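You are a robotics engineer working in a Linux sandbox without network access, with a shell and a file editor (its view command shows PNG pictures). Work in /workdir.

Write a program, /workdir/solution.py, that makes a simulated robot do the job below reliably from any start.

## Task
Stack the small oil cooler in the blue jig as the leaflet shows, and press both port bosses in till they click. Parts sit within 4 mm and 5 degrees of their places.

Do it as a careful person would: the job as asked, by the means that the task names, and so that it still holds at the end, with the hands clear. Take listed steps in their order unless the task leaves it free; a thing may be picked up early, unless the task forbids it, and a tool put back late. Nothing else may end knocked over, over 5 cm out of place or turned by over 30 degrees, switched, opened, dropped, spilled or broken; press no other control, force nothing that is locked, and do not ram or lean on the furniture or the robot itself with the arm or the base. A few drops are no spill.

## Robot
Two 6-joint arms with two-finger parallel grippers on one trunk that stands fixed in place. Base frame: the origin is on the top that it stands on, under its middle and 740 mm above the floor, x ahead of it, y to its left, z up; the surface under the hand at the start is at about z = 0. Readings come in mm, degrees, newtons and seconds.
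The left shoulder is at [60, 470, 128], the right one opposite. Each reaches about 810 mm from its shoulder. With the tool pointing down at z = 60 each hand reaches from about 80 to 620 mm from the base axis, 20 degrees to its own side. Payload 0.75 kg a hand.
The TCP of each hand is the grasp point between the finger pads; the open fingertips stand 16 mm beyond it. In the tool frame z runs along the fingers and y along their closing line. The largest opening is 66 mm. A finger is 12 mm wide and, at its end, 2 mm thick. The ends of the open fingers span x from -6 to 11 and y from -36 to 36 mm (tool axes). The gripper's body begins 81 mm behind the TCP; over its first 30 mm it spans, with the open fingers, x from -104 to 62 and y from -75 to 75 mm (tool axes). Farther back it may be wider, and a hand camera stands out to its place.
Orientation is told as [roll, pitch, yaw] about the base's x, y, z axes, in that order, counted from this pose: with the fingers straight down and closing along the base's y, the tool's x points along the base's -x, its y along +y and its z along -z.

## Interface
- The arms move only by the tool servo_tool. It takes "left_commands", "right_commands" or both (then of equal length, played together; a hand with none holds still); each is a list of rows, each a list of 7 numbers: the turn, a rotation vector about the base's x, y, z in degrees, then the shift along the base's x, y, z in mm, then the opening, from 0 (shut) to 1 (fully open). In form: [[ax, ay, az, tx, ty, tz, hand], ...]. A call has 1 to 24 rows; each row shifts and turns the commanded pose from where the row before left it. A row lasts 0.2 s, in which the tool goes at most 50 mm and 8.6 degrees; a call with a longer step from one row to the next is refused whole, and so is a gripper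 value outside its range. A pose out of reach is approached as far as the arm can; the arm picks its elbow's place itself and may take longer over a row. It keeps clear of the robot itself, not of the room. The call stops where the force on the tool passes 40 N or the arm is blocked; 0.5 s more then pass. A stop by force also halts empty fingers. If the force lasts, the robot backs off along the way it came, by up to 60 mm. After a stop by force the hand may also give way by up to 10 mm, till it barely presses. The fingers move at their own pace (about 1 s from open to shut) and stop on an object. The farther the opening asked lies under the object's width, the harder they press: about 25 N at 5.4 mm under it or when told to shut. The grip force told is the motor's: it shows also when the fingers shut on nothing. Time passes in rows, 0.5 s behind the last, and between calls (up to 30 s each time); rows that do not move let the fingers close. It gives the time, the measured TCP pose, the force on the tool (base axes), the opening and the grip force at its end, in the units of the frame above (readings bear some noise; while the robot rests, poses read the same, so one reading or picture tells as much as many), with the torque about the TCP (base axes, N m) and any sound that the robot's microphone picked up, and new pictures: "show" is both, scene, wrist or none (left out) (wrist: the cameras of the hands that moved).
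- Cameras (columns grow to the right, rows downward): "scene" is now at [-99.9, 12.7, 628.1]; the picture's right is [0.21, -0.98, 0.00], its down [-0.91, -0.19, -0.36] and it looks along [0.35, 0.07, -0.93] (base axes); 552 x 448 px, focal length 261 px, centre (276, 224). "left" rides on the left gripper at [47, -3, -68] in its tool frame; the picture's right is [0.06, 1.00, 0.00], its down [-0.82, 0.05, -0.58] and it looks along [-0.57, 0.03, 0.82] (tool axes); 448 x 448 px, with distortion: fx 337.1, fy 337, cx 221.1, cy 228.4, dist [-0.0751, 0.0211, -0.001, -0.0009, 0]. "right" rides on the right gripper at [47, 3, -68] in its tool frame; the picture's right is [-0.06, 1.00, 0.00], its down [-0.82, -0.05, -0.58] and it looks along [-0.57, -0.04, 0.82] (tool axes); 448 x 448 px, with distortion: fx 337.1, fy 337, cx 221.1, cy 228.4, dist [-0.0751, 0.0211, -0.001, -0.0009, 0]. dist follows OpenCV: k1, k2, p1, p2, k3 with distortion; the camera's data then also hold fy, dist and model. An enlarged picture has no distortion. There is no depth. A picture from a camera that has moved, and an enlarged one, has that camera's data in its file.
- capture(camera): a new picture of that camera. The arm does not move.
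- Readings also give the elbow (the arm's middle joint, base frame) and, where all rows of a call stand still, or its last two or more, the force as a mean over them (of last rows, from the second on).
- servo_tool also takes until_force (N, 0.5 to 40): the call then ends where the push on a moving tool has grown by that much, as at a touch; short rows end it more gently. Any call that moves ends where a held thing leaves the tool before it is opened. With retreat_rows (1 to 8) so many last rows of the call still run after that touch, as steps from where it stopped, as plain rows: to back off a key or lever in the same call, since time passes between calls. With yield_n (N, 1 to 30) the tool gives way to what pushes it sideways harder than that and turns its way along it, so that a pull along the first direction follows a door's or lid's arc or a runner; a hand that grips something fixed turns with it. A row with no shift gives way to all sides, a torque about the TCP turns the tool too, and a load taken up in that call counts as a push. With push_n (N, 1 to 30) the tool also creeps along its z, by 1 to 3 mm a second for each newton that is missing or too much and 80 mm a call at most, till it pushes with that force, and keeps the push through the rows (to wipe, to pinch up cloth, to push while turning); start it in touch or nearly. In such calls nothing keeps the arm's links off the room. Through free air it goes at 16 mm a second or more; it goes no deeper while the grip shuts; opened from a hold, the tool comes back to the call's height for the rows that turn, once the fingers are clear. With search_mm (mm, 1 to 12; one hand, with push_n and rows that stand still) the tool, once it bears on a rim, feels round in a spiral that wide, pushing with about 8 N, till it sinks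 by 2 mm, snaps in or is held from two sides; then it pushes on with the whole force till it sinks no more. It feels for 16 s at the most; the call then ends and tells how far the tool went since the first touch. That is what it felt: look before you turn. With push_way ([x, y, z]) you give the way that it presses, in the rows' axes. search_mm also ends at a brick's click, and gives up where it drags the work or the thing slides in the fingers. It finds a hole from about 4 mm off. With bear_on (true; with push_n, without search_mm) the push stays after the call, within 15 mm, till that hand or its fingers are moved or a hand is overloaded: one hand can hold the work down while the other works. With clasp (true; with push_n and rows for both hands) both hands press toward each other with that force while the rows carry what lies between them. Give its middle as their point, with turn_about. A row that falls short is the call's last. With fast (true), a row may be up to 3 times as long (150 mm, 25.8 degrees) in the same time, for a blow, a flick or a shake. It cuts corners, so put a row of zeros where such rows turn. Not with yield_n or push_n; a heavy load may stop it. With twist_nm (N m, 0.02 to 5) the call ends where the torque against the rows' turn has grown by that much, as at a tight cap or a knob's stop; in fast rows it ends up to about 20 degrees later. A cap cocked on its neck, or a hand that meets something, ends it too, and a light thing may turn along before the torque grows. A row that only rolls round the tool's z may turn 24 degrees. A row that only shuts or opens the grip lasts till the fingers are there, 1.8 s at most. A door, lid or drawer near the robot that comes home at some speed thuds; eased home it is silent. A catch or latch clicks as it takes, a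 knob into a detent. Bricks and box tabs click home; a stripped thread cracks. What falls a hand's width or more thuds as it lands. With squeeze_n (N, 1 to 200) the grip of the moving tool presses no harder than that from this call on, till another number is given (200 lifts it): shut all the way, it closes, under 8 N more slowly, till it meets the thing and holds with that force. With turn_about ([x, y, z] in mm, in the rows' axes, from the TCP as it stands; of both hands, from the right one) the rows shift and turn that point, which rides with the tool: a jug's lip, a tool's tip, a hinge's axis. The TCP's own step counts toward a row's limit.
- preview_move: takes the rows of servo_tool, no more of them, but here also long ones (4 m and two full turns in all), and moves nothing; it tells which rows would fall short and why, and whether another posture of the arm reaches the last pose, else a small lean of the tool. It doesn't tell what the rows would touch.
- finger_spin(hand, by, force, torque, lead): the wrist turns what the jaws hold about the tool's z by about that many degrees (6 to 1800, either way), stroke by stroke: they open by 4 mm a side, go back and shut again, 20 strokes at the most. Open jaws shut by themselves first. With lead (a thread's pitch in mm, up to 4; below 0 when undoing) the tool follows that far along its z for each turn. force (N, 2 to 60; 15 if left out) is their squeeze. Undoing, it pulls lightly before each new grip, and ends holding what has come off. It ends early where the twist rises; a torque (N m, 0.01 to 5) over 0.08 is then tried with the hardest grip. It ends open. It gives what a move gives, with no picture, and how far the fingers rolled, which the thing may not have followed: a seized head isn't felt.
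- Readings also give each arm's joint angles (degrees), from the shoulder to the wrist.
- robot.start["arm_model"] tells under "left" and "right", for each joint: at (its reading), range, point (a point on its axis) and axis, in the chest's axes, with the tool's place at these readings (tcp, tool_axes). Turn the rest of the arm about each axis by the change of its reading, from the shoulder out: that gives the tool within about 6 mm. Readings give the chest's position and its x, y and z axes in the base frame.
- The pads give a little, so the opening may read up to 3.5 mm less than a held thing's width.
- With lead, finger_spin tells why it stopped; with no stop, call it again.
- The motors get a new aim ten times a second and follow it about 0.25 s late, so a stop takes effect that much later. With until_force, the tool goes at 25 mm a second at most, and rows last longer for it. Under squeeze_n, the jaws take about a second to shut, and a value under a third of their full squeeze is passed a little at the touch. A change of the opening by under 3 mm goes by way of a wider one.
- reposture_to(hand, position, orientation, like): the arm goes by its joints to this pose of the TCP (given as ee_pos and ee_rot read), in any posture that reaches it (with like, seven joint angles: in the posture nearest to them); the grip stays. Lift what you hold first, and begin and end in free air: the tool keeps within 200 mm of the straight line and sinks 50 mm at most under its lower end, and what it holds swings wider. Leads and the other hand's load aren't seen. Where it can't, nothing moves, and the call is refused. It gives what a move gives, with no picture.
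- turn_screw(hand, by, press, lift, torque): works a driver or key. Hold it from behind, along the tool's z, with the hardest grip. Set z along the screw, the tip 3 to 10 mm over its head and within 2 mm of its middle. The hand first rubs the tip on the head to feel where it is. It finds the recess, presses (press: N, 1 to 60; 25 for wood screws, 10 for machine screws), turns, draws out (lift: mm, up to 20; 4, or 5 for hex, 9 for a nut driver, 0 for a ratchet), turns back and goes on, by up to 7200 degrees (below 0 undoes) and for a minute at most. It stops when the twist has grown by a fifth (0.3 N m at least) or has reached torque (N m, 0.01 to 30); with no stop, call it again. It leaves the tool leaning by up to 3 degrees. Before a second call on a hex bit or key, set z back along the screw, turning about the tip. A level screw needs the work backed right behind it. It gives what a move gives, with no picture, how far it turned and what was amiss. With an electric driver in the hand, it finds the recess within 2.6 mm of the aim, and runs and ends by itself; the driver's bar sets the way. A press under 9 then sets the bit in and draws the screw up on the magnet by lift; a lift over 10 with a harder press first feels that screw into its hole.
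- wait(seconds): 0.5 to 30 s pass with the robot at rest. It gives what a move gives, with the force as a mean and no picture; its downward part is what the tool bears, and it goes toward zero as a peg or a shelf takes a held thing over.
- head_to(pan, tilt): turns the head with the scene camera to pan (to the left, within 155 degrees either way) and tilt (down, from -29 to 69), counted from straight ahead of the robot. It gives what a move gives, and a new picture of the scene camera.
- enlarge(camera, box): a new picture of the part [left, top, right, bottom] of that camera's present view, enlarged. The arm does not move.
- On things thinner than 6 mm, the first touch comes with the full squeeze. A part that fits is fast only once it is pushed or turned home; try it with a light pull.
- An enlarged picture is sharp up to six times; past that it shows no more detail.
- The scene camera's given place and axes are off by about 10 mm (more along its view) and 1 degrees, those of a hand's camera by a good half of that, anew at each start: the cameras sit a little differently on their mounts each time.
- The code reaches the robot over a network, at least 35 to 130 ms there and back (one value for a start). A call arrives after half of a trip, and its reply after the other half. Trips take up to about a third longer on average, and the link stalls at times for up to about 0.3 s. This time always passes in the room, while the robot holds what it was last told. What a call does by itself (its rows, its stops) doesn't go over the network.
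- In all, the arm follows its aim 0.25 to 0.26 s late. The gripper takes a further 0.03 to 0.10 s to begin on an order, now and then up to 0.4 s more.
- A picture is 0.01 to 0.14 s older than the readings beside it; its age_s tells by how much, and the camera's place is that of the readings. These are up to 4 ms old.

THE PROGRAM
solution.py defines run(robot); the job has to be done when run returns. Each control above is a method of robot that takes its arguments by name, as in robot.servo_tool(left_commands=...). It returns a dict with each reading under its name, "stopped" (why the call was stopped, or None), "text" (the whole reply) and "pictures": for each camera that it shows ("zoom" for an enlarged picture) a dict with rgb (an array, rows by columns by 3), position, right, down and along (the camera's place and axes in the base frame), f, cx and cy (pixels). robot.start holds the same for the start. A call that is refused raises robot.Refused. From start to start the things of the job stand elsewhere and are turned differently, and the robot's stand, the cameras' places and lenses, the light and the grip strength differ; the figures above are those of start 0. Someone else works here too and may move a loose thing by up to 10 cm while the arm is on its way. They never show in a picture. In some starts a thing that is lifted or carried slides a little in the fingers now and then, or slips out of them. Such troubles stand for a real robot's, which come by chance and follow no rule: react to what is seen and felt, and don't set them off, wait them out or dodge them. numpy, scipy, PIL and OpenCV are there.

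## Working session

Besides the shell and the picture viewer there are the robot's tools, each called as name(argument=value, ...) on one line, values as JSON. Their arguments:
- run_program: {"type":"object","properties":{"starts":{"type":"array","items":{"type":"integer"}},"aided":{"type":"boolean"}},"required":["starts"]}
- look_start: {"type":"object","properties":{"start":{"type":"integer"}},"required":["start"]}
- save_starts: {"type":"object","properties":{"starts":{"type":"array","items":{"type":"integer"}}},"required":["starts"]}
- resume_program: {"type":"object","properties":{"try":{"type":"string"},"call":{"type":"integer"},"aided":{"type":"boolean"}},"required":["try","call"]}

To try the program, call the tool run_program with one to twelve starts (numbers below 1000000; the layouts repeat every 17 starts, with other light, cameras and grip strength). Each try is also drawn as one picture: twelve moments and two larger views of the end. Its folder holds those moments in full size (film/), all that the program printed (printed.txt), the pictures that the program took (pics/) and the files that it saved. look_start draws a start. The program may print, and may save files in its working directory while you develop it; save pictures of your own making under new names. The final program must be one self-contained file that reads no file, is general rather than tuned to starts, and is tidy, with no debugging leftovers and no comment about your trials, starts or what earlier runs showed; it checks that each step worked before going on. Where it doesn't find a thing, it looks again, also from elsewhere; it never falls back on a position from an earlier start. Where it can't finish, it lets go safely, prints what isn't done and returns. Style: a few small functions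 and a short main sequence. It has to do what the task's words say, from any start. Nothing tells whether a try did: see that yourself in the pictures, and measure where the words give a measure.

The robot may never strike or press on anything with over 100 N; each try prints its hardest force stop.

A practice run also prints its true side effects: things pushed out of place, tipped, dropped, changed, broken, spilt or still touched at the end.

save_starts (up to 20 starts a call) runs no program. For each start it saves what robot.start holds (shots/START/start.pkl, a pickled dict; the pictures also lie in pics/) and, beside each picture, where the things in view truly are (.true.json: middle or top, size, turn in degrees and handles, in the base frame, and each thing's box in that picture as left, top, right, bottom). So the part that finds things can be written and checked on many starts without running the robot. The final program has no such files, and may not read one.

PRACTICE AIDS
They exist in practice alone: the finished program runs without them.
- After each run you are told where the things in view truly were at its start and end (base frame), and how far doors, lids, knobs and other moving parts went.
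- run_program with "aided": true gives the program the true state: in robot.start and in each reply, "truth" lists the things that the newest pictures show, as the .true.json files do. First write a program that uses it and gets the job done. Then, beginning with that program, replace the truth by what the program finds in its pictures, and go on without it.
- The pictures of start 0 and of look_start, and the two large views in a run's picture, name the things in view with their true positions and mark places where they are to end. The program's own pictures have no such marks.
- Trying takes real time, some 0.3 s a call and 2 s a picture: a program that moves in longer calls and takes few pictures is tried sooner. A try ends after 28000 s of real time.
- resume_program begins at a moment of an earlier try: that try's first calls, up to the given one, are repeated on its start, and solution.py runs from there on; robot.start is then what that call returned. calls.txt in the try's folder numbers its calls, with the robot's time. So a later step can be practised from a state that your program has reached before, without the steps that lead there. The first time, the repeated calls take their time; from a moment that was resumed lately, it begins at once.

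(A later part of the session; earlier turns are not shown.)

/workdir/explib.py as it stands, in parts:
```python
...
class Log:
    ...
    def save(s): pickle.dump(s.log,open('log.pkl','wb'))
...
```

View /workdir/tmp/a.png

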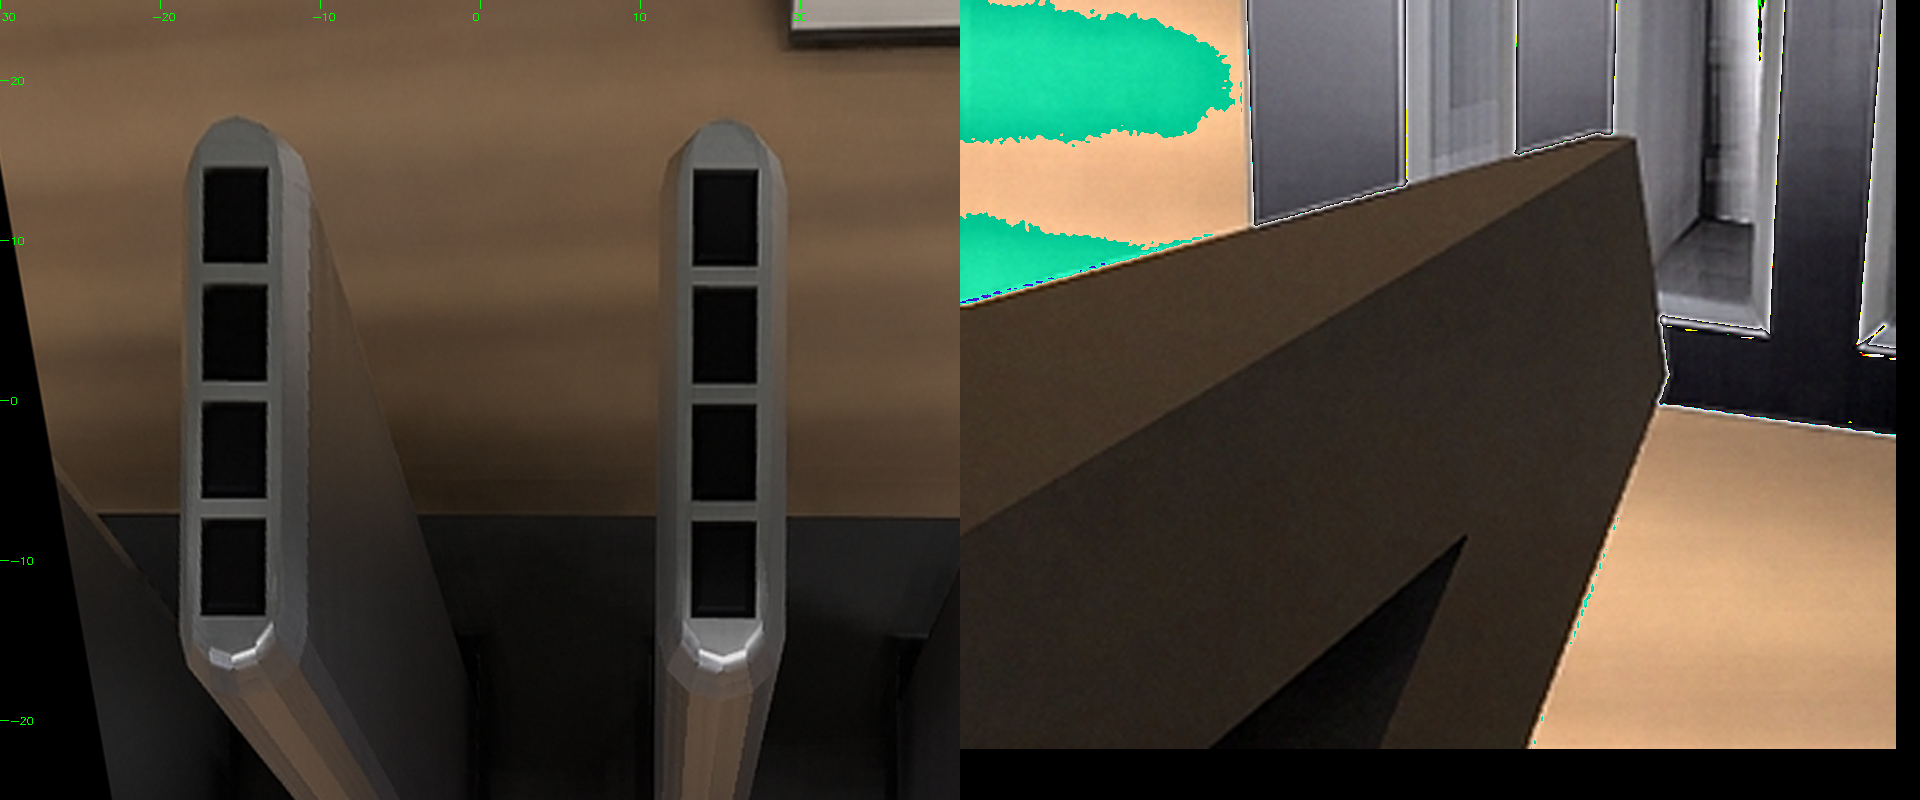

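```bash
cd /workdir; cat > solution.py <<'EOF'
import sys; sys.path.insert(0,'/workdir')
from explib import *
def run(robot):
    rb=Log(robot); t0=time.time()
    rows={}
    for h,s in(('left',1),('right',-1)):
        p=np.array(robot.start[h+'_ee_pos']); d=np.array([320,s*470,250])-p
        rows[h+'_commands']=[[0,15/12,0,*map(float,d/12),1]]*12+[[0,0,0,0,0,0,1]]
    rb.servo_tool(**rows,show='wrist')
    v=rb.head_to(pan=0,tilt=69)['pictures']['scene']
    R=np.array([v['right'],v['down'],v['along']])
    for y0,y1 in((-20,480),(-480,20)):
        P=np.array([[x,y,z] for x,z in((-70,0),(440,60)) for y in(y0,y1)]); c=(P-v['position'])@R.T; u=c[:,:2]/c[:,2:]*v['f']+[v['cx'],v['cy']]
        rb.enlarge(camera='scene',box=[int(x) for x in(*u.min(0),*u.max(0))])
    for g in(.55,.15):
        r=[[0,0,0,0,0,0,g]]*2
        rb.servo_tool(left_commands=r,right_commands=r,show='wrist')
    rb.save(); print(round(t0%1000),round(time.time()-t0))
EOF
```

```text
(no output)
```

run_program(starts=[0,2,3,4,5,6,7,8,9,10,11,12])

```text
start 0: the program ran to its end; ended at 8 s after 6 calls; force stops 0; side effects: none; picture: runs/006_start0/film.png
truly, at the start (base frame, mm): lower tank middle [97.0, 307.0, 15.0], turned 78.0 degrees; flat tube middle [250.0, 270.0, 64.0], turned -75.0 degrees; flat tube middle [258.0, 241.0, 64.0], turned -75.0 degrees; flat tube middle [266.0, 212.0, 64.0], turned -75.0 degrees; flat tube middle [274.0, 183.0, 64.0], turned -75.0 degrees; flat tube middle [281.0, 154.0, 64.0], turned -75.0 degrees; flat tube middle [289.0, 125.0, 64.0], turned -75.0 degrees; side plate middle [243.0, 297.0, 64.0], turned -75.0 degrees; side plate middle [297.0, 94.0, 64.0], turned -75.0 degrees; fin strip middle [293.0, -88.0, 46.0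], turned -90.0 degrees; fin strip middle [293.0, -118.0, 46.0], turned -90.0 degrees; fin strip middle [293.0, -148.0, 46.0], turned -90.0 degrees; fin strip middle [293.0, -178.0, 46.0], turned -90.0 degrees; fin strip middle [293.0, -208.0, 46.0], turned -90.0 degrees; fin strip middle [293.0, -238.0, 46.0], turned -90.0 degrees; fin strip middle [293.0, -268.0, 46.0], turned -90.0 degrees
truly, at the end (base frame, mm): lower tank middle [97.0, 307.0, 15.0], turned 78.0 degrees; flat tube middle [250.0, 270.0, 64.0], turned -75.0 degrees; flat tube middle [258.0, 241.0, 64.0], turned -75.0 degrees; flat tube middle [266.0, 212.0, 64.0], turned -75.0 degrees; flat tube middle [274.0, 183.0, 64.0], turned -75.0 degrees; flat tube middle [281.0, 154.0, 64.0], turned -75.0 degrees; flat tube middle [289.0, 125.0, 64.0], turned -75.0 degrees; side plate middle [243.0, 297.0, 64.0], turned -75.0 degrees; side plate middle [297.0, 94.0, 64.0], turned -75.0 degrees; fin strip middle [293.0, -88.0, 46.0], turned -90.0 degrees; fin strip middle [293.0, -118.0, 46.0], turned -90.0 degrees; fin strip middle [293.0, -148.0, 46.0], turned -90.0 degrees; fin strip middle [293.0, -178.0, 46.0], turned -90.0 degrees; fin strip middle [293.0, -208.0, 46.0], turned -90.0 degrees; fin strip middle [293.0, -238.0, 46.0], turned -90.0 degrees; fin strip middle [293.0, -268.0, 46.0], turned -90.0 degrees
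529 11

start 2: the program ran to its end; ended at 8 s after 6 calls; force stops 0; side effects: none; picture: runs/006_start2/film.png
truly, at the start (base frame, mm): lower tank middle [13.0, 155.0, 15.0], turned 177.0 degrees; flat tube middle [160.0, 310.0, 64.0], turned -90.0 degrees; flat tube middle [160.0, 280.0, 64.0], turned -90.0 degrees; flat tube middle [160.0, 250.0, 64.0], turned -90.0 degrees; flat tube middle [161.0, 220.0, 64.0], turned -90.0 degrees; flat tube middle [161.0, 190.0, 64.0], turned -90.0 degrees; flat tube middle [161.0, 160.0, 64.0], turned -90.0 degrees; side plate middle [160.0, 338.0, 64.0], turned -90.0 degrees; side plate middle [161.0, 128.0, 64.0], turned -90.0 degrees; fin strip middle [215.0, -284.0, 46.0], turned -93.0 degrees; fin strip middle [213.0, -314.0, 46.0], turned -93.0 degrees; fin strip middle [212.0, -344.0, 46.0], turned -93.0 degrees; fin strip middle [210.0, -374.0, 46.0], turned -93.0 degrees; fin strip middle [209.0, -404.0, 46.0], turned -93.0 degrees; fin strip middle [207.0, -434.0, 46.0], turned -93.0 degrees; fin strip middle [205.0, -464.0, 46.0], turned -93.0 degrees
truly, at the end (base frame, mm): lower tank middle [13.0, 155.0, 15.0], turned 177.0 degrees; flat tube middle [160.0, 310.0, 64.0], turned -90.0 degrees; flat tube middle [160.0, 280.0, 64.0], turned -90.0 degrees; flat tube middle [160.0, 250.0, 64.0], turned -90.0 degrees; flat tube middle [161.0, 220.0, 64.0], turned -90.0 degrees; flat tube middle [161.0, 190.0, 64.0], turned -90.0 degrees; flat tube middle [161.0, 160.0, 64.0], turned -90.0 degrees; side plate middle [160.0, 338.0, 64.0], turned -90.0 degrees; side plate middle [161.0, 128.0, 64.0], turned -90.0 degrees; fin strip middle [215.0, -284.0, 46.0], turned -93.0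 degrees; fin strip middle [213.0, -314.0, 46.0], turned -93.0 degrees; fin strip middle [212.0, -344.0, 46.0], turned -93.0 degrees; fin strip middle [210.0, -374.0, 46.0], turned -93.0 degrees; fin strip middle [209.0, -404.0, 46.0], turned -93.0 degrees; fin strip middle [207.0, -434.0, 46.0], turned -93.0 degrees; fin strip middle [205.0, -464.0, 46.0], turned -93.0 degrees
523 11

start 3: the program ran to its end; ended at 7 s after 6 calls; force stops 0; side effects: none; picture: runs/006_start3/film.png
truly, at the start (base frame, mm): lower tank middle [56.0, 172.0, 15.0], turned -119.0 degrees; flat tube middle [260.0, 310.0, 64.0], turned -81.0 degrees; flat tube middle [265.0, 280.0, 64.0], turned -81.0 degrees; flat tube middle [270.0, 250.0, 64.0], turned -81.0 degrees; flat tube middle [275.0, 221.0, 64.0], turned -81.0 degrees; flat tube middle [279.0, 191.0, 64.0], turned -81.0 degrees; flat tube middle [284.0, 161.0, 64.0], turned -81.0 degrees; side plate middle [256.0, 337.0, 64.0], turned -81.0 degrees; side plate middle [289.0, 130.0, 64.0], turned -81.0 degrees; fin strip middle [248.0, -191.0, 46.0], turned -88.0 degrees; fin strip middle [249.0, -221.0, 46.0], turned -88.0 degrees; fin strip middle [250.0, -251.0, 46.0], turned -88.0 degrees; fin strip middle [251.0, -281.0, 46.0], turned -88.0 degrees; fin strip middle [253.0, -311.0, 46.0], turned -88.0 degrees; fin strip middle [254.0, -341.0, 46.0], turned -88.0 degrees; fin strip middle [255.0, -371.0, 46.0], turned -88.0 degrees
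truly, at the end (base frame, mm): lower tank middle [56.0, 172.0, 15.0], turned -119.0 degrees; flat tube middle [260.0, 310.0, 64.0], turned -81.0 degrees; flat tube middle [265.0, 280.0, 64.0], turned -81.0 degrees; flat tube middle [270.0, 250.0, 64.0], turned -81.0 degrees; flat tube middle [275.0, 221.0, 64.0], turned -81.0 degrees; flat tube middle [279.0, 191.0, 64.0], turned -81.0 degrees; flat tube middle [284.0, 161.0, 64.0], turned -81.0 degrees; side plate middle [256.0, 337.0, 64.0], turned -81.0 degrees; side plate middle [289.0, 130.0, 64.0], turned -81.0 degrees; fin strip middle [248.0, -191.0, 46.0], turned -88.0 degrees; fin strip middle [249.0, -221.0, 46.0], turned -88.0 degrees; fin strip middle [250.0, -251.0, 46.0], turned -88.0 degrees; fin strip middle [251.0, -281.0, 46.0], turned -88.0 degrees; fin strip middle [253.0, -311.0, 46.0], turned -88.0 degrees; fin strip middle [254.0, -341.0, 46.0], turned -88.0 degrees; fin strip middle [255.0, -371.0, 46.0], turned -88.0 degrees
488 14

start 4: the program ran to its end; ended at 8 s after 6 calls; force stops 0; side effects: none; picture: runs/006_start4/film.png
truly, at the start (base frame, mm): lower tank middle [47.0, 275.0, 15.0], turned -92.0 degrees; flat tube middle [214.0, 340.0, 64.0], turned -93.0 degrees; flat tube middle [212.0, 310.0, 64.0], turned -93.0 degrees; flat tube middle [211.0, 280.0, 64.0], turned -93.0 degrees; flat tube middle [209.0, 250.0, 64.0], turned -93.0 degrees; flat tube middle [208.0, 220.0, 64.0], turned -93.0 degrees; flat tube middle [207.0, 190.0, 64.0], turned -93.0 degrees; side plate middle [215.0, 368.0, 64.0], turned -93.0 degrees; side plate middle [205.0, 158.0, 64.0], turned -93.0 degrees; fin strip middle [178.0, -243.0, 46.0], turned -78.0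 degrees; fin strip middle [185.0, -272.0, 46.0], turned -78.0 degrees; fin strip middle [191.0, -301.0, 46.0], turned -78.0 degrees; fin strip middle [197.0, -331.0, 46.0], turned -78.0 degrees; fin strip middle [204.0, -360.0, 46.0], turned -78.0 degrees; fin strip middle [210.0, -389.0, 46.0], turned -78.0 degrees; fin strip middle [217.0, -419.0, 46.0], turned -78.0 degrees
truly, at the end (base frame, mm): lower tank middle [47.0, 275.0, 15.0], turned -92.0 degrees; flat tube middle [214.0, 340.0, 64.0], turned -93.0 degrees; flat tube middle [212.0, 310.0, 64.0], turned -93.0 degrees; flat tube middle [211.0, 280.0, 64.0], turned -93.0 degrees; flat tube middle [209.0, 250.0, 64.0], turned -93.0 degrees; flat tube middle [208.0, 220.0, 64.0], turned -93.0 degrees; flat tube middle [207.0, 190.0, 64.0], turned -93.0 degrees; side plate middle [215.0, 368.0, 64.0], turned -93.0 degrees; side plate middle [205.0, 158.0, 64.0], turned -93.0 degrees; fin strip middle [178.0, -243.0, 46.0], turned -78.0 degrees; fin strip middle [185.0, -272.0, 46.0], turned -78.0 degrees; fin strip middle [191.0, -301.0, 46.0], turned -78.0 degrees; fin strip middle [197.0, -331.0, 46.0], turned -78.0 degrees; fin strip middle [204.0, -360.0, 46.0], turned -78.0 degrees; fin strip middle [210.0, -389.0, 46.0], turned -78.0 degrees; fin strip middle [217.0, -419.0, 46.0], turned -78.0 degrees
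523 11

start 5: the program ran to its end; ended at 7 s after 6 calls; force stops 0; side effects: none; picture: runs/006_start5/film.png
truly, at the start (base frame, mm): lower tank middle [19.0, 176.0, 15.0], turned -94.0 degrees; flat tube middle [246.0, 346.0, 64.0], turned -90.0 degrees; flat tube middle [245.0, 316.0, 64.0], turned -90.0 degrees; flat tube middle [245.0, 286.0, 64.0], turned -90.0 degrees; flat tube middle [245.0, 256.0, 64.0], turned -90.0 degrees; flat tube middle [245.0, 226.0, 64.0], turned -90.0 degrees; flat tube middle [245.0, 196.0, 64.0], turned -90.0 degrees; side plate middle [246.0, 374.0, 64.0], turned -90.0 degrees; side plate middle [245.0, 164.0, 64.0], turned -90.0 degrees; fin strip middle [244.0, -212.0, 46.0], turned -70.0 degrees; fin strip middle [254.0, -240.0, 46.0], turned -70.0 degrees; fin strip middle [264.0, -268.0, 46.0], turned -70.0 degrees; fin strip middle [275.0, -296.0, 46.0], turned -70.0 degrees; fin strip middle [285.0, -324.0, 46.0], turned -70.0 degrees; fin strip middle [296.0, -352.0, 46.0], turned -70.0 degrees; fin strip middle [306.0, -381.0, 46.0], turned -70.0 degrees
truly, at the end (base frame, mm): lower tank middle [19.0, 176.0, 15.0], turned -94.0 degrees; flat tube middle [246.0, 346.0, 64.0], turned -90.0 degrees; flat tube middle [245.0, 316.0, 64.0], turned -90.0 degrees; flat tube middle [245.0, 286.0, 64.0], turned -90.0 degrees; flat tube middle [245.0, 256.0, 64.0], turned -90.0 degrees; flat tube middle [245.0, 226.0, 64.0], turned -90.0 degrees; flat tube middle [245.0, 196.0, 64.0], turned -90.0 degrees; side plate middle [246.0, 374.0, 64.0], turned -90.0 degrees; side plate middle [245.0, 164.0, 64.0], turned -90.0 degrees; fin strip middle [244.0, -212.0, 46.0], turned -70.0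 degrees; fin strip middle [254.0, -240.0, 46.0], turned -70.0 degrees; fin strip middle [264.0, -268.0, 46.0], turned -70.0 degrees; fin strip middle [275.0, -296.0, 46.0], turned -70.0 degrees; fin strip middle [285.0, -324.0, 46.0], turned -70.0 degrees; fin strip middle [296.0, -352.0, 46.0], turned -70.0 degrees; fin strip middle [306.0, -381.0, 46.0], turned -70.0 degrees
520 11

start 6: the program ran to its end; ended at 8 s after 6 calls; force stops 0; side effects: none; picture: runs/006_start6/film.png
truly, at the start (base frame, mm): lower tank middle [85.0, 286.0, 15.0], turned -84.0 degrees; flat tube middle [249.0, 332.0, 64.0], turned -103.0 degrees; flat tube middle [243.0, 303.0, 64.0], turned -103.0 degrees; flat tube middle [236.0, 274.0, 64.0], turned -103.0 degrees; flat tube middle [229.0, 244.0, 64.0], turned -103.0 degrees; flat tube middle [223.0, 215.0, 64.0], turned -103.0 degrees; flat tube middle [216.0, 186.0, 64.0], turned -103.0 degrees; side plate middle [255.0, 359.0, 64.0], turned -103.0 degrees; side plate middle [209.0, 155.0, 64.0], turned -103.0 degrees; fin strip middle [227.0, -201.0, 46.0], turned -98.0 degrees; fin strip middle [223.0, -230.0, 46.0], turned -98.0 degrees; fin strip middle [219.0, -260.0, 46.0], turned -98.0 degrees; fin strip middle [215.0, -290.0, 46.0], turned -98.0 degrees; fin strip middle [211.0, -320.0, 46.0], turned -98.0 degrees; fin strip middle [207.0, -349.0, 46.0], turned -98.0 degrees; fin strip middle [203.0, -379.0, 46.0], turned -98.0 degrees
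truly, at the end (base frame, mm): lower tank middle [85.0, 286.0, 15.0], turned -84.0 degrees; flat tube middle [249.0, 332.0, 64.0], turned -103.0 degrees; flat tube middle [243.0, 303.0, 64.0], turned -103.0 degrees; flat tube middle [236.0, 274.0, 64.0], turned -103.0 degrees; flat tube middle [229.0, 244.0, 64.0], turned -103.0 degrees; flat tube middle [223.0, 215.0, 64.0], turned -103.0 degrees; flat tube middle [216.0, 186.0, 64.0], turned -103.0 degrees; side plate middle [255.0, 359.0, 64.0], turned -103.0 degrees; side plate middle [209.0, 155.0, 64.0], turned -103.0 degrees; fin strip middle [227.0, -201.0, 46.0], turned -98.0 degrees; fin strip middle [223.0, -230.0, 46.0], turned -98.0 degrees; fin strip middle [219.0, -260.0, 46.0], turned -98.0 degrees; fin strip middle [215.0, -290.0, 46.0], turned -98.0 degrees; fin strip middle [211.0, -320.0, 46.0], turned -98.0 degrees; fin strip middle [207.0, -349.0, 46.0], turned -98.0 degrees; fin strip middle [203.0, -379.0, 46.0], turned -98.0 degrees
505 13

start 7: the program ran to its end; ended at 7 s after 6 calls; force stops 0; side effects: none; picture: runs/006_start7/film.png
truly, at the start (base frame, mm): lower tank middle [16.0, 249.0, 15.0], turned -105.0 degrees; flat tube middle [241.0, 416.0, 64.0], turned -85.0 degrees; flat tube middle [244.0, 386.0, 64.0], turned -85.0 degrees; flat tube middle [247.0, 356.0, 64.0], turned -85.0 degrees; flat tube middle [250.0, 326.0, 64.0], turned -85.0 degrees; flat tube middle [253.0, 296.0, 64.0], turned -85.0 degrees; flat tube middle [255.0, 266.0, 64.0], turned -85.0 degrees; side plate middle [238.0, 447.0, 64.0], turned -85.0 degrees; side plate middle [258.0, 234.0, 64.0], turned -85.0 degrees; fin strip middle [299.0, -74.0, 46.0], turned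 -98.0 degrees; fin strip middle [294.0, -103.0, 46.0], turned -98.0 degrees; fin strip middle [290.0, -133.0, 46.0], turned -98.0 degrees; fin strip middle [286.0, -163.0, 46.0], turned -98.0 degrees; fin strip middle [282.0, -192.0, 46.0], turned -98.0 degrees; fin strip middle [277.0, -222.0, 46.0], turned -98.0 degrees; fin strip middle [273.0, -252.0, 46.0], turned -98.0 degrees
truly, at the end (base frame, mm): lower tank middle [16.0, 249.0, 15.0], turned -105.0 degrees; flat tube middle [241.0, 416.0, 64.0], turned -85.0 degrees; flat tube middle [244.0, 386.0, 64.0], turned -85.0 degrees; flat tube middle [247.0, 356.0, 64.0], turned -85.0 degrees; flat tube middle [250.0, 326.0, 64.0], turned -85.0 degrees; flat tube middle [253.0, 296.0, 64.0], turned -85.0 degrees; flat tube middle [255.0, 266.0, 64.0], turned -85.0 degrees; side plate middle [238.0, 447.0, 64.0], turned -85.0 degrees; side plate middle [258.0, 234.0, 64.0], turned -85.0 degrees; fin strip middle [299.0, -74.0, 46.0], turned -98.0 degrees; fin strip middle [294.0, -103.0, 46.0], turned -98.0 degrees; fin strip middle [290.0, -133.0, 46.0], turned -98.0 degrees; fin strip middle [286.0, -163.0, 46.0], turned -98.0 degrees; fin strip middle [282.0, -192.0, 46.0], turned -98.0 degrees; fin strip middle [277.0, -222.0, 46.0], turned -98.0 degrees; fin strip middle [273.0, -252.0, 46.0], turned -98.0 degrees
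491 13

start 8: the program ran to its end; ended at 8 s after 6 calls; force stops 0; side effects: none; picture: runs/006_start8/film.png
truly, at the start (base frame, mm): lower tank middle [82.0, 213.0, 15.0], turned -21.0 degrees; flat tube middle [304.0, 291.0, 64.0], turned -92.0 degrees; flat tube middle [303.0, 261.0, 64.0], turned -92.0 degrees; flat tube middle [302.0, 231.0, 64.0], turned -92.0 degrees; flat tube middle [301.0, 202.0, 64.0], turned -92.0 degrees; flat tube middle [299.0, 172.0, 64.0], turned -92.0 degrees; flat tube middle [298.0, 142.0, 64.0], turned -92.0 degrees; side plate middle [305.0, 319.0, 64.0], turned -92.0 degrees; side plate middle [297.0, 110.0, 64.0], turned -92.0 degrees; fin strip middle [317.0, -162.0, 46.0], turned -93.0 degrees; fin strip middle [316.0, -192.0, 46.0], turned -93.0 degrees; fin strip middle [314.0, -222.0, 46.0], turned -93.0 degrees; fin strip middle [313.0, -252.0, 46.0], turned -93.0 degrees; fin strip middle [311.0, -282.0, 46.0], turned -93.0 degrees; fin strip middle [310.0, -312.0, 46.0], turned -93.0 degrees; fin strip middle [308.0, -342.0, 46.0], turned -93.0 degrees
truly, at the end (base frame, mm): lower tank middle [82.0, 213.0, 15.0], turned -21.0 degrees; flat tube middle [304.0, 291.0, 64.0], turned -92.0 degrees; flat tube middle [303.0, 261.0, 64.0], turned -92.0 degrees; flat tube middle [302.0, 231.0, 64.0], turned -92.0 degrees; flat tube middle [301.0, 202.0, 64.0], turned -92.0 degrees; flat tube middle [299.0, 172.0, 64.0], turned -92.0 degrees; flat tube middle [298.0, 142.0, 64.0], turned -92.0 degrees; side plate middle [305.0, 319.0, 64.0], turned -92.0 degrees; side plate middle [297.0, 110.0, 64.0], turned -92.0 degrees; fin strip middle [317.0, -162.0, 46.0], turned -93.0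 degrees; fin strip middle [316.0, -192.0, 46.0], turned -93.0 degrees; fin strip middle [314.0, -222.0, 46.0], turned -93.0 degrees; fin strip middle [313.0, -252.0, 46.0], turned -93.0 degrees; fin strip middle [311.0, -282.0, 46.0], turned -93.0 degrees; fin strip middle [310.0, -312.0, 46.0], turned -93.0 degrees; fin strip middle [308.0, -342.0, 46.0], turned -93.0 degrees
503 12

start 9: the program ran to its end; ended at 7 s after 6 calls; force stops 0; side effects: none; picture: runs/006_start9/film.png
truly, at the start (base frame, mm): lower tank middle [146.0, 303.0, 15.0], turned -122.0 degrees; flat tube middle [276.0, 361.0, 64.0], turned -77.0 degrees; flat tube middle [283.0, 332.0, 64.0], turned -77.0 degrees; flat tube middle [290.0, 303.0, 64.0], turned -77.0 degrees; flat tube middle [296.0, 273.0, 64.0], turned -77.0 degrees; flat tube middle [303.0, 244.0, 64.0], turned -77.0 degrees; flat tube middle [310.0, 215.0, 64.0], turned -77.0 degrees; side plate middle [270.0, 388.0, 64.0], turned -77.0 degrees; side plate middle [317.0, 184.0, 64.0], turned -77.0 degrees; fin strip middle [303.0, -207.0, 46.0], turned -108.0 degrees; fin strip middle [294.0, -236.0, 46.0], turned -108.0 degrees; fin strip middle [285.0, -264.0, 46.0], turned -108.0 degrees; fin strip middle [275.0, -293.0, 46.0], turned -108.0 degrees; fin strip middle [266.0, -321.0, 46.0], turned -108.0 degrees; fin strip middle [257.0, -350.0, 46.0], turned -108.0 degrees; fin strip middle [247.0, -379.0, 46.0], turned -108.0 degrees
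truly, at the end (base frame, mm): lower tank middle [146.0, 303.0, 15.0], turned -122.0 degrees; flat tube middle [276.0, 361.0, 64.0], turned -77.0 degrees; flat tube middle [283.0, 332.0, 64.0], turned -77.0 degrees; flat tube middle [290.0, 303.0, 64.0], turned -77.0 degrees; flat tube middle [296.0, 273.0, 64.0], turned -77.0 degrees; flat tube middle [303.0, 244.0, 64.0], turned -77.0 degrees; flat tube middle [310.0, 215.0, 64.0], turned -77.0 degrees; side plate middle [270.0, 388.0, 64.0], turned -77.0 degrees; side plate middle [317.0, 184.0, 64.0], turned -77.0 degrees; fin strip middle [303.0, -207.0, 46.0], turned -108.0 degrees; fin strip middle [294.0, -236.0, 46.0], turned -108.0 degrees; fin strip middle [285.0, -264.0, 46.0], turned -108.0 degrees; fin strip middle [275.0, -293.0, 46.0], turned -108.0 degrees; fin strip middle [266.0, -321.0, 46.0], turned -108.0 degrees; fin strip middle [257.0, -350.0, 46.0], turned -108.0 degrees; fin strip middle [247.0, -379.0, 46.0], turned -108.0 degrees
487 10

start 10: the program ran to its end; ended at 7 s after 6 calls; force stops 0; side effects: none; picture: runs/006_start10/film.png
truly, at the start (base frame, mm): lower tank middle [21.0, 197.0, 15.0], turned -155.0 degrees; flat tube middle [216.0, 394.0, 64.0], turned -100.0 degrees; flat tube middle [211.0, 364.0, 64.0], turned -100.0 degrees; flat tube middle [206.0, 335.0, 64.0], turned -100.0 degrees; flat tube middle [200.0, 305.0, 64.0], turned -100.0 degrees; flat tube middle [195.0, 275.0, 64.0], turned -100.0 degrees; flat tube middle [190.0, 246.0, 64.0], turned -100.0 degrees; side plate middle [221.0, 421.0, 64.0], turned -100.0 degrees; side plate middle [184.0, 214.0, 64.0], turned -100.0 degrees; fin strip middle [192.0, -178.0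, 46.0], turned -96.0 degrees; fin strip middle [189.0, -208.0, 46.0], turned -96.0 degrees; fin strip middle [186.0, -238.0, 46.0], turned -96.0 degrees; fin strip middle [182.0, -268.0, 46.0], turned -96.0 degrees; fin strip middle [179.0, -297.0, 46.0], turned -96.0 degrees; fin strip middle [176.0, -327.0, 46.0], turned -96.0 degrees; fin strip middle [172.0, -357.0, 46.0], turned -96.0 degrees
truly, at the end (base frame, mm): lower tank middle [21.0, 197.0, 15.0], turned -155.0 degrees; flat tube middle [216.0, 394.0, 64.0], turned -100.0 degrees; flat tube middle [211.0, 364.0, 64.0], turned -100.0 degrees; flat tube middle [206.0, 335.0, 64.0], turned -100.0 degrees; flat tube middle [200.0, 305.0, 64.0], turned -100.0 degrees; flat tube middle [195.0, 275.0, 64.0], turned -100.0 degrees; flat tube middle [190.0, 246.0, 64.0], turned -100.0 degrees; side plate middle [221.0, 421.0, 64.0], turned -100.0 degrees; side plate middle [184.0, 214.0, 64.0], turned -100.0 degrees; fin strip middle [192.0, -178.0, 46.0], turned -96.0 degrees; fin strip middle [189.0, -208.0, 46.0], turned -96.0 degrees; fin strip middle [186.0, -238.0, 46.0], turned -96.0 degrees; fin strip middle [182.0, -268.0, 46.0], turned -96.0 degrees; fin strip middle [179.0, -297.0, 46.0], turned -96.0 degrees; fin strip middle [176.0, -327.0, 46.0], turned -96.0 degrees; fin strip middle [172.0, -357.0, 46.0], turned -96.0 degrees
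510 11

start 11: the program ran to its end; ended at 7 s after 6 calls; force stops 0; side effects: none; picture: runs/006_start11/film.png
truly, at the start (base frame, mm): lower tank middle [58.0, 283.0, 15.0], turned -164.0 degrees; flat tube middle [209.0, 366.0, 64.0], turned -89.0 degrees; flat tube middle [209.0, 336.0, 64.0], turned -89.0 degrees; flat tube middle [209.0, 306.0, 64.0], turned -89.0 degrees; flat tube middle [210.0, 276.0, 64.0], turned -89.0 degrees; flat tube middle [210.0, 246.0, 64.0], turned -89.0 degrees; flat tube middle [210.0, 216.0, 64.0], turned -89.0 degrees; side plate middle [208.0, 394.0, 64.0], turned -89.0 degrees; side plate middle [211.0, 184.0, 64.0], turned -89.0 degrees; fin strip middle [232.0, -198.0, 46.0], turned -101.0 degrees; fin strip middle [226.0, -228.0, 46.0], turned -101.0 degrees; fin strip middle [220.0, -257.0, 46.0], turned -101.0 degrees; fin strip middle [214.0, -286.0, 46.0], turned -101.0 degrees; fin strip middle [208.0, -316.0, 46.0], turned -101.0 degrees; fin strip middle [203.0, -345.0, 46.0], turned -101.0 degrees; fin strip middle [197.0, -375.0, 46.0], turned -101.0 degrees
truly, at the end (base frame, mm): lower tank middle [58.0, 283.0, 15.0], turned -164.0 degrees; flat tube middle [209.0, 366.0, 64.0], turned -89.0 degrees; flat tube middle [209.0, 336.0, 64.0], turned -89.0 degrees; flat tube middle [209.0, 306.0, 64.0], turned -89.0 degrees; flat tube middle [210.0, 276.0, 64.0], turned -89.0 degrees; flat tube middle [210.0, 246.0, 64.0], turned -89.0 degrees; flat tube middle [210.0, 216.0, 64.0], turned -89.0 degrees; side plate middle [208.0, 394.0, 64.0], turned -89.0 degrees; side plate middle [211.0, 184.0, 64.0], turned -89.0 degrees; fin strip middle [232.0, -198.0, 46.0],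 turned -101.0 degrees; fin strip middle [226.0, -228.0, 46.0], turned -101.0 degrees; fin strip middle [220.0, -257.0, 46.0], turned -101.0 degrees; fin strip middle [214.0, -286.0, 46.0], turned -101.0 degrees; fin strip middle [208.0, -316.0, 46.0], turned -101.0 degrees; fin strip middle [203.0, -345.0, 46.0], turned -101.0 degrees; fin strip middle [197.0, -375.0, 46.0], turned -101.0 degrees
488 10

start 12: the program ran to its end; ended at 8 s after 6 calls; force stops 0; side effects: none; picture: runs/006_start12/film.png
truly, at the start (base frame, mm): lower tank middle [272.0, -16.0, 15.0], turned 89.0 degrees; flat tube middle [243.0, 397.0, 64.0], turned -99.0 degrees; flat tube middle [239.0, 367.0, 64.0], turned -99.0 degrees; flat tube middle [234.0, 338.0, 64.0], turned -99.0 degrees; flat tube middle [230.0, 308.0, 64.0], turned -99.0 degrees; flat tube middle [225.0, 279.0, 64.0], turned -99.0 degrees; flat tube middle [220.0, 249.0, 64.0], turned -99.0 degrees; side plate middle [248.0, 425.0, 64.0], turned -99.0 degrees; side plate middle [216.0, 217.0, 64.0], turned -99.0 degrees; fin strip middle [270.0, -162.0, 46.0], turned -105.0 degrees; fin strip middle [262.0, -191.0, 46.0], turned -105.0 degrees; fin strip middle [254.0, -220.0, 46.0], turned -105.0 degrees; fin strip middle [247.0, -249.0, 46.0], turned -105.0 degrees; fin strip middle [239.0, -278.0, 46.0], turned -105.0 degrees; fin strip middle [231.0, -307.0, 46.0], turned -105.0 degrees; fin strip middle [223.0, -336.0, 46.0], turned -105.0 degrees
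truly, at the end (base frame, mm): lower tank middle [272.0, -16.0, 15.0], turned 89.0 degrees; flat tube middle [243.0, 397.0, 64.0], turned -99.0 degrees; flat tube middle [239.0, 367.0, 64.0], turned -99.0 degrees; flat tube middle [234.0, 338.0, 64.0], turned -99.0 degrees; flat tube middle [230.0, 308.0, 64.0], turned -99.0 degrees; flat tube middle [225.0, 279.0, 64.0], turned -99.0 degrees; flat tube middle [220.0, 249.0, 64.0], turned -99.0 degrees; side plate middle [248.0, 425.0, 64.0], turned -99.0 degrees; side plate middle [216.0, 217.0, 64.0], turned -99.0 degrees; fin strip middle [270.0, -162.0, 46.0], turned -105.0 degrees; fin strip middle [262.0, -191.0, 46.0], turned -105.0 degrees; fin strip middle [254.0, -220.0, 46.0], turned -105.0 degrees; fin strip middle [247.0, -249.0, 46.0], turned -105.0 degrees; fin strip middle [239.0, -278.0, 46.0], turned -105.0 degrees; fin strip middle [231.0, -307.0, 46.0], turned -105.0 degrees; fin strip middle [223.0, -336.0, 46.0], turned -105.0 degrees
505 12
```

run_program(starts=[13,14,15,16,1])

```text
start 13: the program ran to its end; ended at 8 s after 6 calls; force stops 0; side effects: none; picture: runs/007_start13/film.png
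truly, at the start (base frame, mm): lower tank middle [47.0, 171.0, 15.0], turned -78.0 degrees; flat tube middle [174.0, 221.0, 64.0], turned -60.0 degrees; flat tube middle [189.0, 195.0, 64.0], turned -60.0 degrees; flat tube middle [204.0, 169.0, 64.0], turned -60.0 degrees; flat tube middle [219.0, 143.0, 64.0], turned -60.0 degrees; flat tube middle [234.0, 117.0, 64.0], turned -60.0 degrees; flat tube middle [249.0, 91.0, 64.0], turned -60.0 degrees; side plate middle [160.0, 245.0, 64.0], turned -60.0 degrees; side plate middle [265.0, 63.0, 64.0], turned -60.0 degrees; fin strip middle [225.0, -254.0, 46.0], turned -85.0 degrees; fin strip middle [227.0, -284.0, 46.0], turned -85.0 degrees; fin strip middle [230.0, -313.0, 46.0], turned -85.0 degrees; fin strip middle [232.0, -343.0, 46.0], turned -85.0 degrees; fin strip middle [235.0, -373.0, 46.0], turned -85.0 degrees; fin strip middle [237.0, -403.0, 46.0], turned -85.0 degrees; fin strip middle [240.0, -433.0, 46.0], turned -85.0 degrees
truly, at the end (base frame, mm): lower tank middle [47.0, 171.0, 15.0], turned -78.0 degrees; flat tube middle [174.0, 221.0, 64.0], turned -60.0 degrees; flat tube middle [189.0, 195.0, 64.0], turned -60.0 degrees; flat tube middle [204.0, 169.0, 64.0], turned -60.0 degrees; flat tube middle [219.0, 143.0, 64.0], turned -60.0 degrees; flat tube middle [234.0, 117.0, 64.0], turned -60.0 degrees; flat tube middle [249.0, 91.0, 64.0], turned -60.0 degrees; side plate middle [160.0, 245.0, 64.0], turned -60.0 degrees; side plate middle [265.0, 63.0, 64.0], turned -60.0 degrees; fin strip middle [225.0, -254.0, 46.0], turned -85.0 degrees; fin strip middle [227.0, -284.0, 46.0], turned -85.0 degrees; fin strip middle [230.0, -313.0, 46.0], turned -85.0 degrees; fin strip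 middle [232.0, -343.0, 46.0], turned -85.0 degrees; fin strip middle [235.0, -373.0, 46.0], turned -85.0 degrees; fin strip middle [237.0, -403.0, 46.0], turned -85.0 degrees; fin strip middle [240.0, -433.0, 46.0], turned -85.0 degrees
577 10

start 14: the program ran to its end; ended at 7 s after 6 calls; force stops 0; side effects: none; picture: runs/007_start14/film.png
truly, at the start (base frame, mm): lower tank middle [119.0, 310.0, 15.0], turned 74.0 degrees; flat tube middle [306.0, 195.0, 64.0], turned -91.0 degrees; flat tube middle [305.0, 165.0, 64.0], turned -91.0 degrees; flat tube middle [304.0, 135.0, 64.0], turned -91.0 degrees; flat tube middle [304.0, 105.0, 64.0], turned -91.0 degrees; flat tube middle [303.0, 75.0, 64.0], turned -91.0 degrees; flat tube middle [302.0, 45.0, 64.0], turned -91.0 degrees; side plate middle [307.0, 223.0, 64.0], turned -91.0 degrees; side plate middle [301.0, 13.0, 64.0], turned -91.0 degrees; fin strip middle [245.0, -290.0, 46.0], turned -90.0 degrees; fin strip middle [245.0, -320.0, 46.0], turned -90.0 degrees; fin strip middle [245.0, -350.0, 46.0], turned -90.0 degrees; fin strip middle [245.0, -380.0, 46.0], turned -90.0 degrees; fin strip middle [245.0, -410.0, 46.0], turned -90.0 degrees; fin strip middle [245.0, -440.0, 46.0], turned -90.0 degrees; fin strip middle [245.0, -470.0, 46.0], turned -90.0 degrees
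truly, at the end (base frame, mm): lower tank middle [119.0, 310.0, 15.0], turned 74.0 degrees; flat tube middle [306.0, 195.0, 64.0], turned -91.0 degrees; flat tube middle [305.0, 165.0, 64.0], turned -91.0 degrees; flat tube middle [304.0, 135.0, 64.0], turned -91.0 degrees; flat tube middle [304.0, 105.0, 64.0], turned -91.0 degrees; flat tube middle [303.0, 75.0, 64.0], turned -91.0 degrees; flat tube middle [302.0, 45.0, 64.0], turned -91.0 degrees; side plate middle [307.0, 223.0, 64.0], turned -91.0 degrees; side plate middle [301.0, 13.0, 64.0], turned -91.0 degrees; fin strip middle [245.0, -290.0, 46.0], turned -90.0 degrees; fin strip middle [245.0, -320.0, 46.0], turned -90.0 degrees; fin strip middle [245.0, -350.0, 46.0], turned -90.0 degrees; fin strip middle [245.0, -380.0, 46.0], turned -90.0 degrees; fin strip middle [245.0, -410.0, 46.0], turned -90.0 degrees; fin strip middle [245.0, -440.0, 46.0], turned -90.0 degrees; fin strip middle [245.0, -470.0, 46.0], turned -90.0 degrees
564 11

start 15: the program ran to its end; ended at 7 s after 6 calls; force stops 0; side effects: none; picture: runs/007_start15/film.png
truly, at the start (base frame, mm): lower tank middle [93.0, 170.0, 15.0], turned -146.0 degrees; flat tube middle [301.0, 382.0, 64.0], turned -86.0 degrees; flat tube middle [303.0, 352.0, 64.0], turned -86.0 degrees; flat tube middle [305.0, 322.0, 64.0], turned -86.0 degrees; flat tube middle [307.0, 292.0, 64.0], turned -86.0 degrees; flat tube middle [309.0, 262.0, 64.0], turned -86.0 degrees; flat tube middle [311.0, 232.0, 64.0], turned -86.0 degrees; side plate middle [299.0, 409.0, 64.0], turned -86.0 degrees; side plate middle [313.0, 200.0, 64.0], turned -86.0 degrees; fin strip middle [267.0, -176.0, 46.0], turned -77.0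 degrees; fin strip middle [274.0, -206.0, 46.0], turned -77.0 degrees; fin strip middle [280.0, -235.0, 46.0], turned -77.0 degrees; fin strip middle [287.0, -264.0, 46.0], turned -77.0 degrees; fin strip middle [293.0, -293.0, 46.0], turned -77.0 degrees; fin strip middle [300.0, -323.0, 46.0], turned -77.0 degrees; fin strip middle [306.0, -352.0, 46.0], turned -77.0 degrees
truly, at the end (base frame, mm): lower tank middle [93.0, 170.0, 15.0], turned -146.0 degrees; flat tube middle [301.0, 382.0, 64.0], turned -86.0 degrees; flat tube middle [303.0, 352.0, 64.0], turned -86.0 degrees; flat tube middle [305.0, 322.0, 64.0], turned -86.0 degrees; flat tube middle [307.0, 292.0, 64.0], turned -86.0 degrees; flat tube middle [309.0, 262.0, 64.0], turned -86.0 degrees; flat tube middle [311.0, 232.0, 64.0], turned -86.0 degrees; side plate middle [299.0, 409.0, 64.0], turned -86.0 degrees; side plate middle [313.0, 200.0, 64.0], turned -86.0 degrees; fin strip middle [267.0, -176.0, 46.0], turned -77.0 degrees; fin strip middle [274.0, -206.0, 46.0], turned -77.0 degrees; fin strip middle [280.0, -235.0, 46.0], turned -77.0 degrees; fin strip middle [287.0, -264.0, 46.0], turned -77.0 degrees; fin strip middle [293.0, -293.0, 46.0], turned -77.0 degrees; fin strip middle [300.0, -323.0, 46.0], turned -77.0 degrees; fin strip middle [306.0, -352.0, 46.0], turned -77.0 degrees
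564 10

start 16: the program ran to its end; ended at 7 s after 6 calls; force stops 0; side effects: none; picture: runs/007_start16/film.png
truly, at the start (base frame, mm): lower tank middle [77.0, 314.0, 15.0], turned -45.0 degrees; flat tube middle [237.0, 316.0, 64.0], turned -95.0 degrees; flat tube middle [234.0, 286.0, 64.0], turned -95.0 degrees; flat tube middle [231.0, 256.0, 64.0], turned -95.0 degrees; flat tube middle [229.0, 226.0, 64.0], turned -95.0 degrees; flat tube middle [226.0, 196.0, 64.0], turned -95.0 degrees; flat tube middle [223.0, 166.0, 64.0], turned -95.0 degrees; side plate middle [239.0, 344.0, 64.0], turned -95.0 degrees; side plate middle [220.0, 134.0, 64.0], turned -95.0 degrees; fin strip middle [304.0, -136.0, 46.0], turned -106.0 degrees; fin strip middle [295.0, -165.0, 46.0], turned -106.0 degrees; fin strip middle [287.0, -194.0, 46.0], turned -106.0 degrees; fin strip middle [278.0, -223.0, 46.0], turned -106.0 degrees; fin strip middle [270.0, -251.0, 46.0], turned -106.0 degrees; fin strip middle [261.0, -280.0, 46.0], turned -106.0 degrees; fin strip middle [253.0, -309.0, 46.0], turned -106.0 degrees
truly, at the end (base frame, mm): lower tank middle [77.0, 314.0, 15.0], turned -45.0 degrees; flat tube middle [237.0, 316.0, 64.0], turned -95.0 degrees; flat tube middle [234.0, 286.0, 64.0], turned -95.0 degrees; flat tube middle [231.0, 256.0, 64.0], turned -95.0 degrees; flat tube middle [229.0, 226.0, 64.0], turned -95.0 degrees; flat tube middle [226.0, 196.0, 64.0], turned -95.0 degrees; flat tube middle [223.0, 166.0, 64.0], turned -95.0 degrees; side plate middle [239.0, 344.0, 64.0], turned -95.0 degrees; side plate middle [220.0, 134.0, 64.0], turned -95.0 degrees; fin strip middle [304.0, -136.0, 46.0], turned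 -106.0 degrees; fin strip middle [295.0, -165.0, 46.0], turned -106.0 degrees; fin strip middle [287.0, -194.0, 46.0], turned -106.0 degrees; fin strip middle [278.0, -223.0, 46.0], turned -106.0 degrees; fin strip middle [270.0, -251.0, 46.0], turned -106.0 degrees; fin strip middle [261.0, -280.0, 46.0], turned -106.0 degrees; fin strip middle [253.0, -309.0, 46.0], turned -106.0 degrees
565 10

start 1: the program ran to its end; ended at 8 s after 6 calls; force stops 0; side effects: none; picture: runs/007_start1/film.png
truly, at the start (base frame, mm): lower tank middle [185.0, 330.0, 15.0], turned 83.0 degrees; flat tube middle [315.0, 312.0, 64.0], turned -97.0 degrees; flat tube middle [311.0, 282.0, 64.0], turned -97.0 degrees; flat tube middle [308.0, 252.0, 64.0], turned -97.0 degrees; flat tube middle [304.0, 223.0, 64.0], turned -97.0 degrees; flat tube middle [301.0, 193.0, 64.0], turned -97.0 degrees; flat tube middle [298.0, 163.0, 64.0], turned -97.0 degrees; side plate middle [318.0, 340.0, 64.0], turned -97.0 degrees; side plate middle [294.0, 131.0, 64.0], turned -97.0 degrees; fin strip middle [312.0, -209.0, 46.0], turned -92.0 degrees; fin strip middle [311.0, -239.0, 46.0], turned -92.0 degrees; fin strip middle [310.0, -269.0, 46.0], turned -92.0 degrees; fin strip middle [308.0, -299.0, 46.0], turned -92.0 degrees; fin strip middle [307.0, -329.0, 46.0], turned -92.0 degrees; fin strip middle [306.0, -359.0, 46.0], turned -92.0 degrees; fin strip middle [305.0, -389.0, 46.0], turned -92.0 degrees
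truly, at the end (base frame, mm): lower tank middle [185.0, 330.0, 15.0], turned 83.0 degrees; flat tube middle [315.0, 312.0, 64.0], turned -97.0 degrees; flat tube middle [311.0, 282.0, 64.0], turned -97.0 degrees; flat tube middle [308.0, 252.0, 64.0], turned -97.0 degrees; flat tube middle [304.0, 223.0, 64.0], turned -97.0 degrees; flat tube middle [301.0, 193.0, 64.0], turned -97.0 degrees; flat tube middle [298.0, 163.0, 64.0], turned -97.0 degrees; side plate middle [318.0, 340.0, 64.0], turned -97.0 degrees; side plate middle [294.0, 131.0, 64.0], turned -97.0 degrees; fin strip middle [312.0, -209.0, 46.0], turned -92.0 degrees; fin strip middle [311.0, -239.0, 46.0], turned -92.0 degrees; fin strip middle [310.0, -269.0, 46.0], turned -92.0 degrees; fin strip middle [308.0, -299.0, 46.0], turned -92.0 degrees; fin strip middle [307.0, -329.0, 46.0], turned -92.0 degrees; fin strip middle [306.0, -359.0, 46.0], turned -92.0 degrees; fin strip middle [305.0, -389.0, 46.0], turned -92.0 degrees
561 11
```

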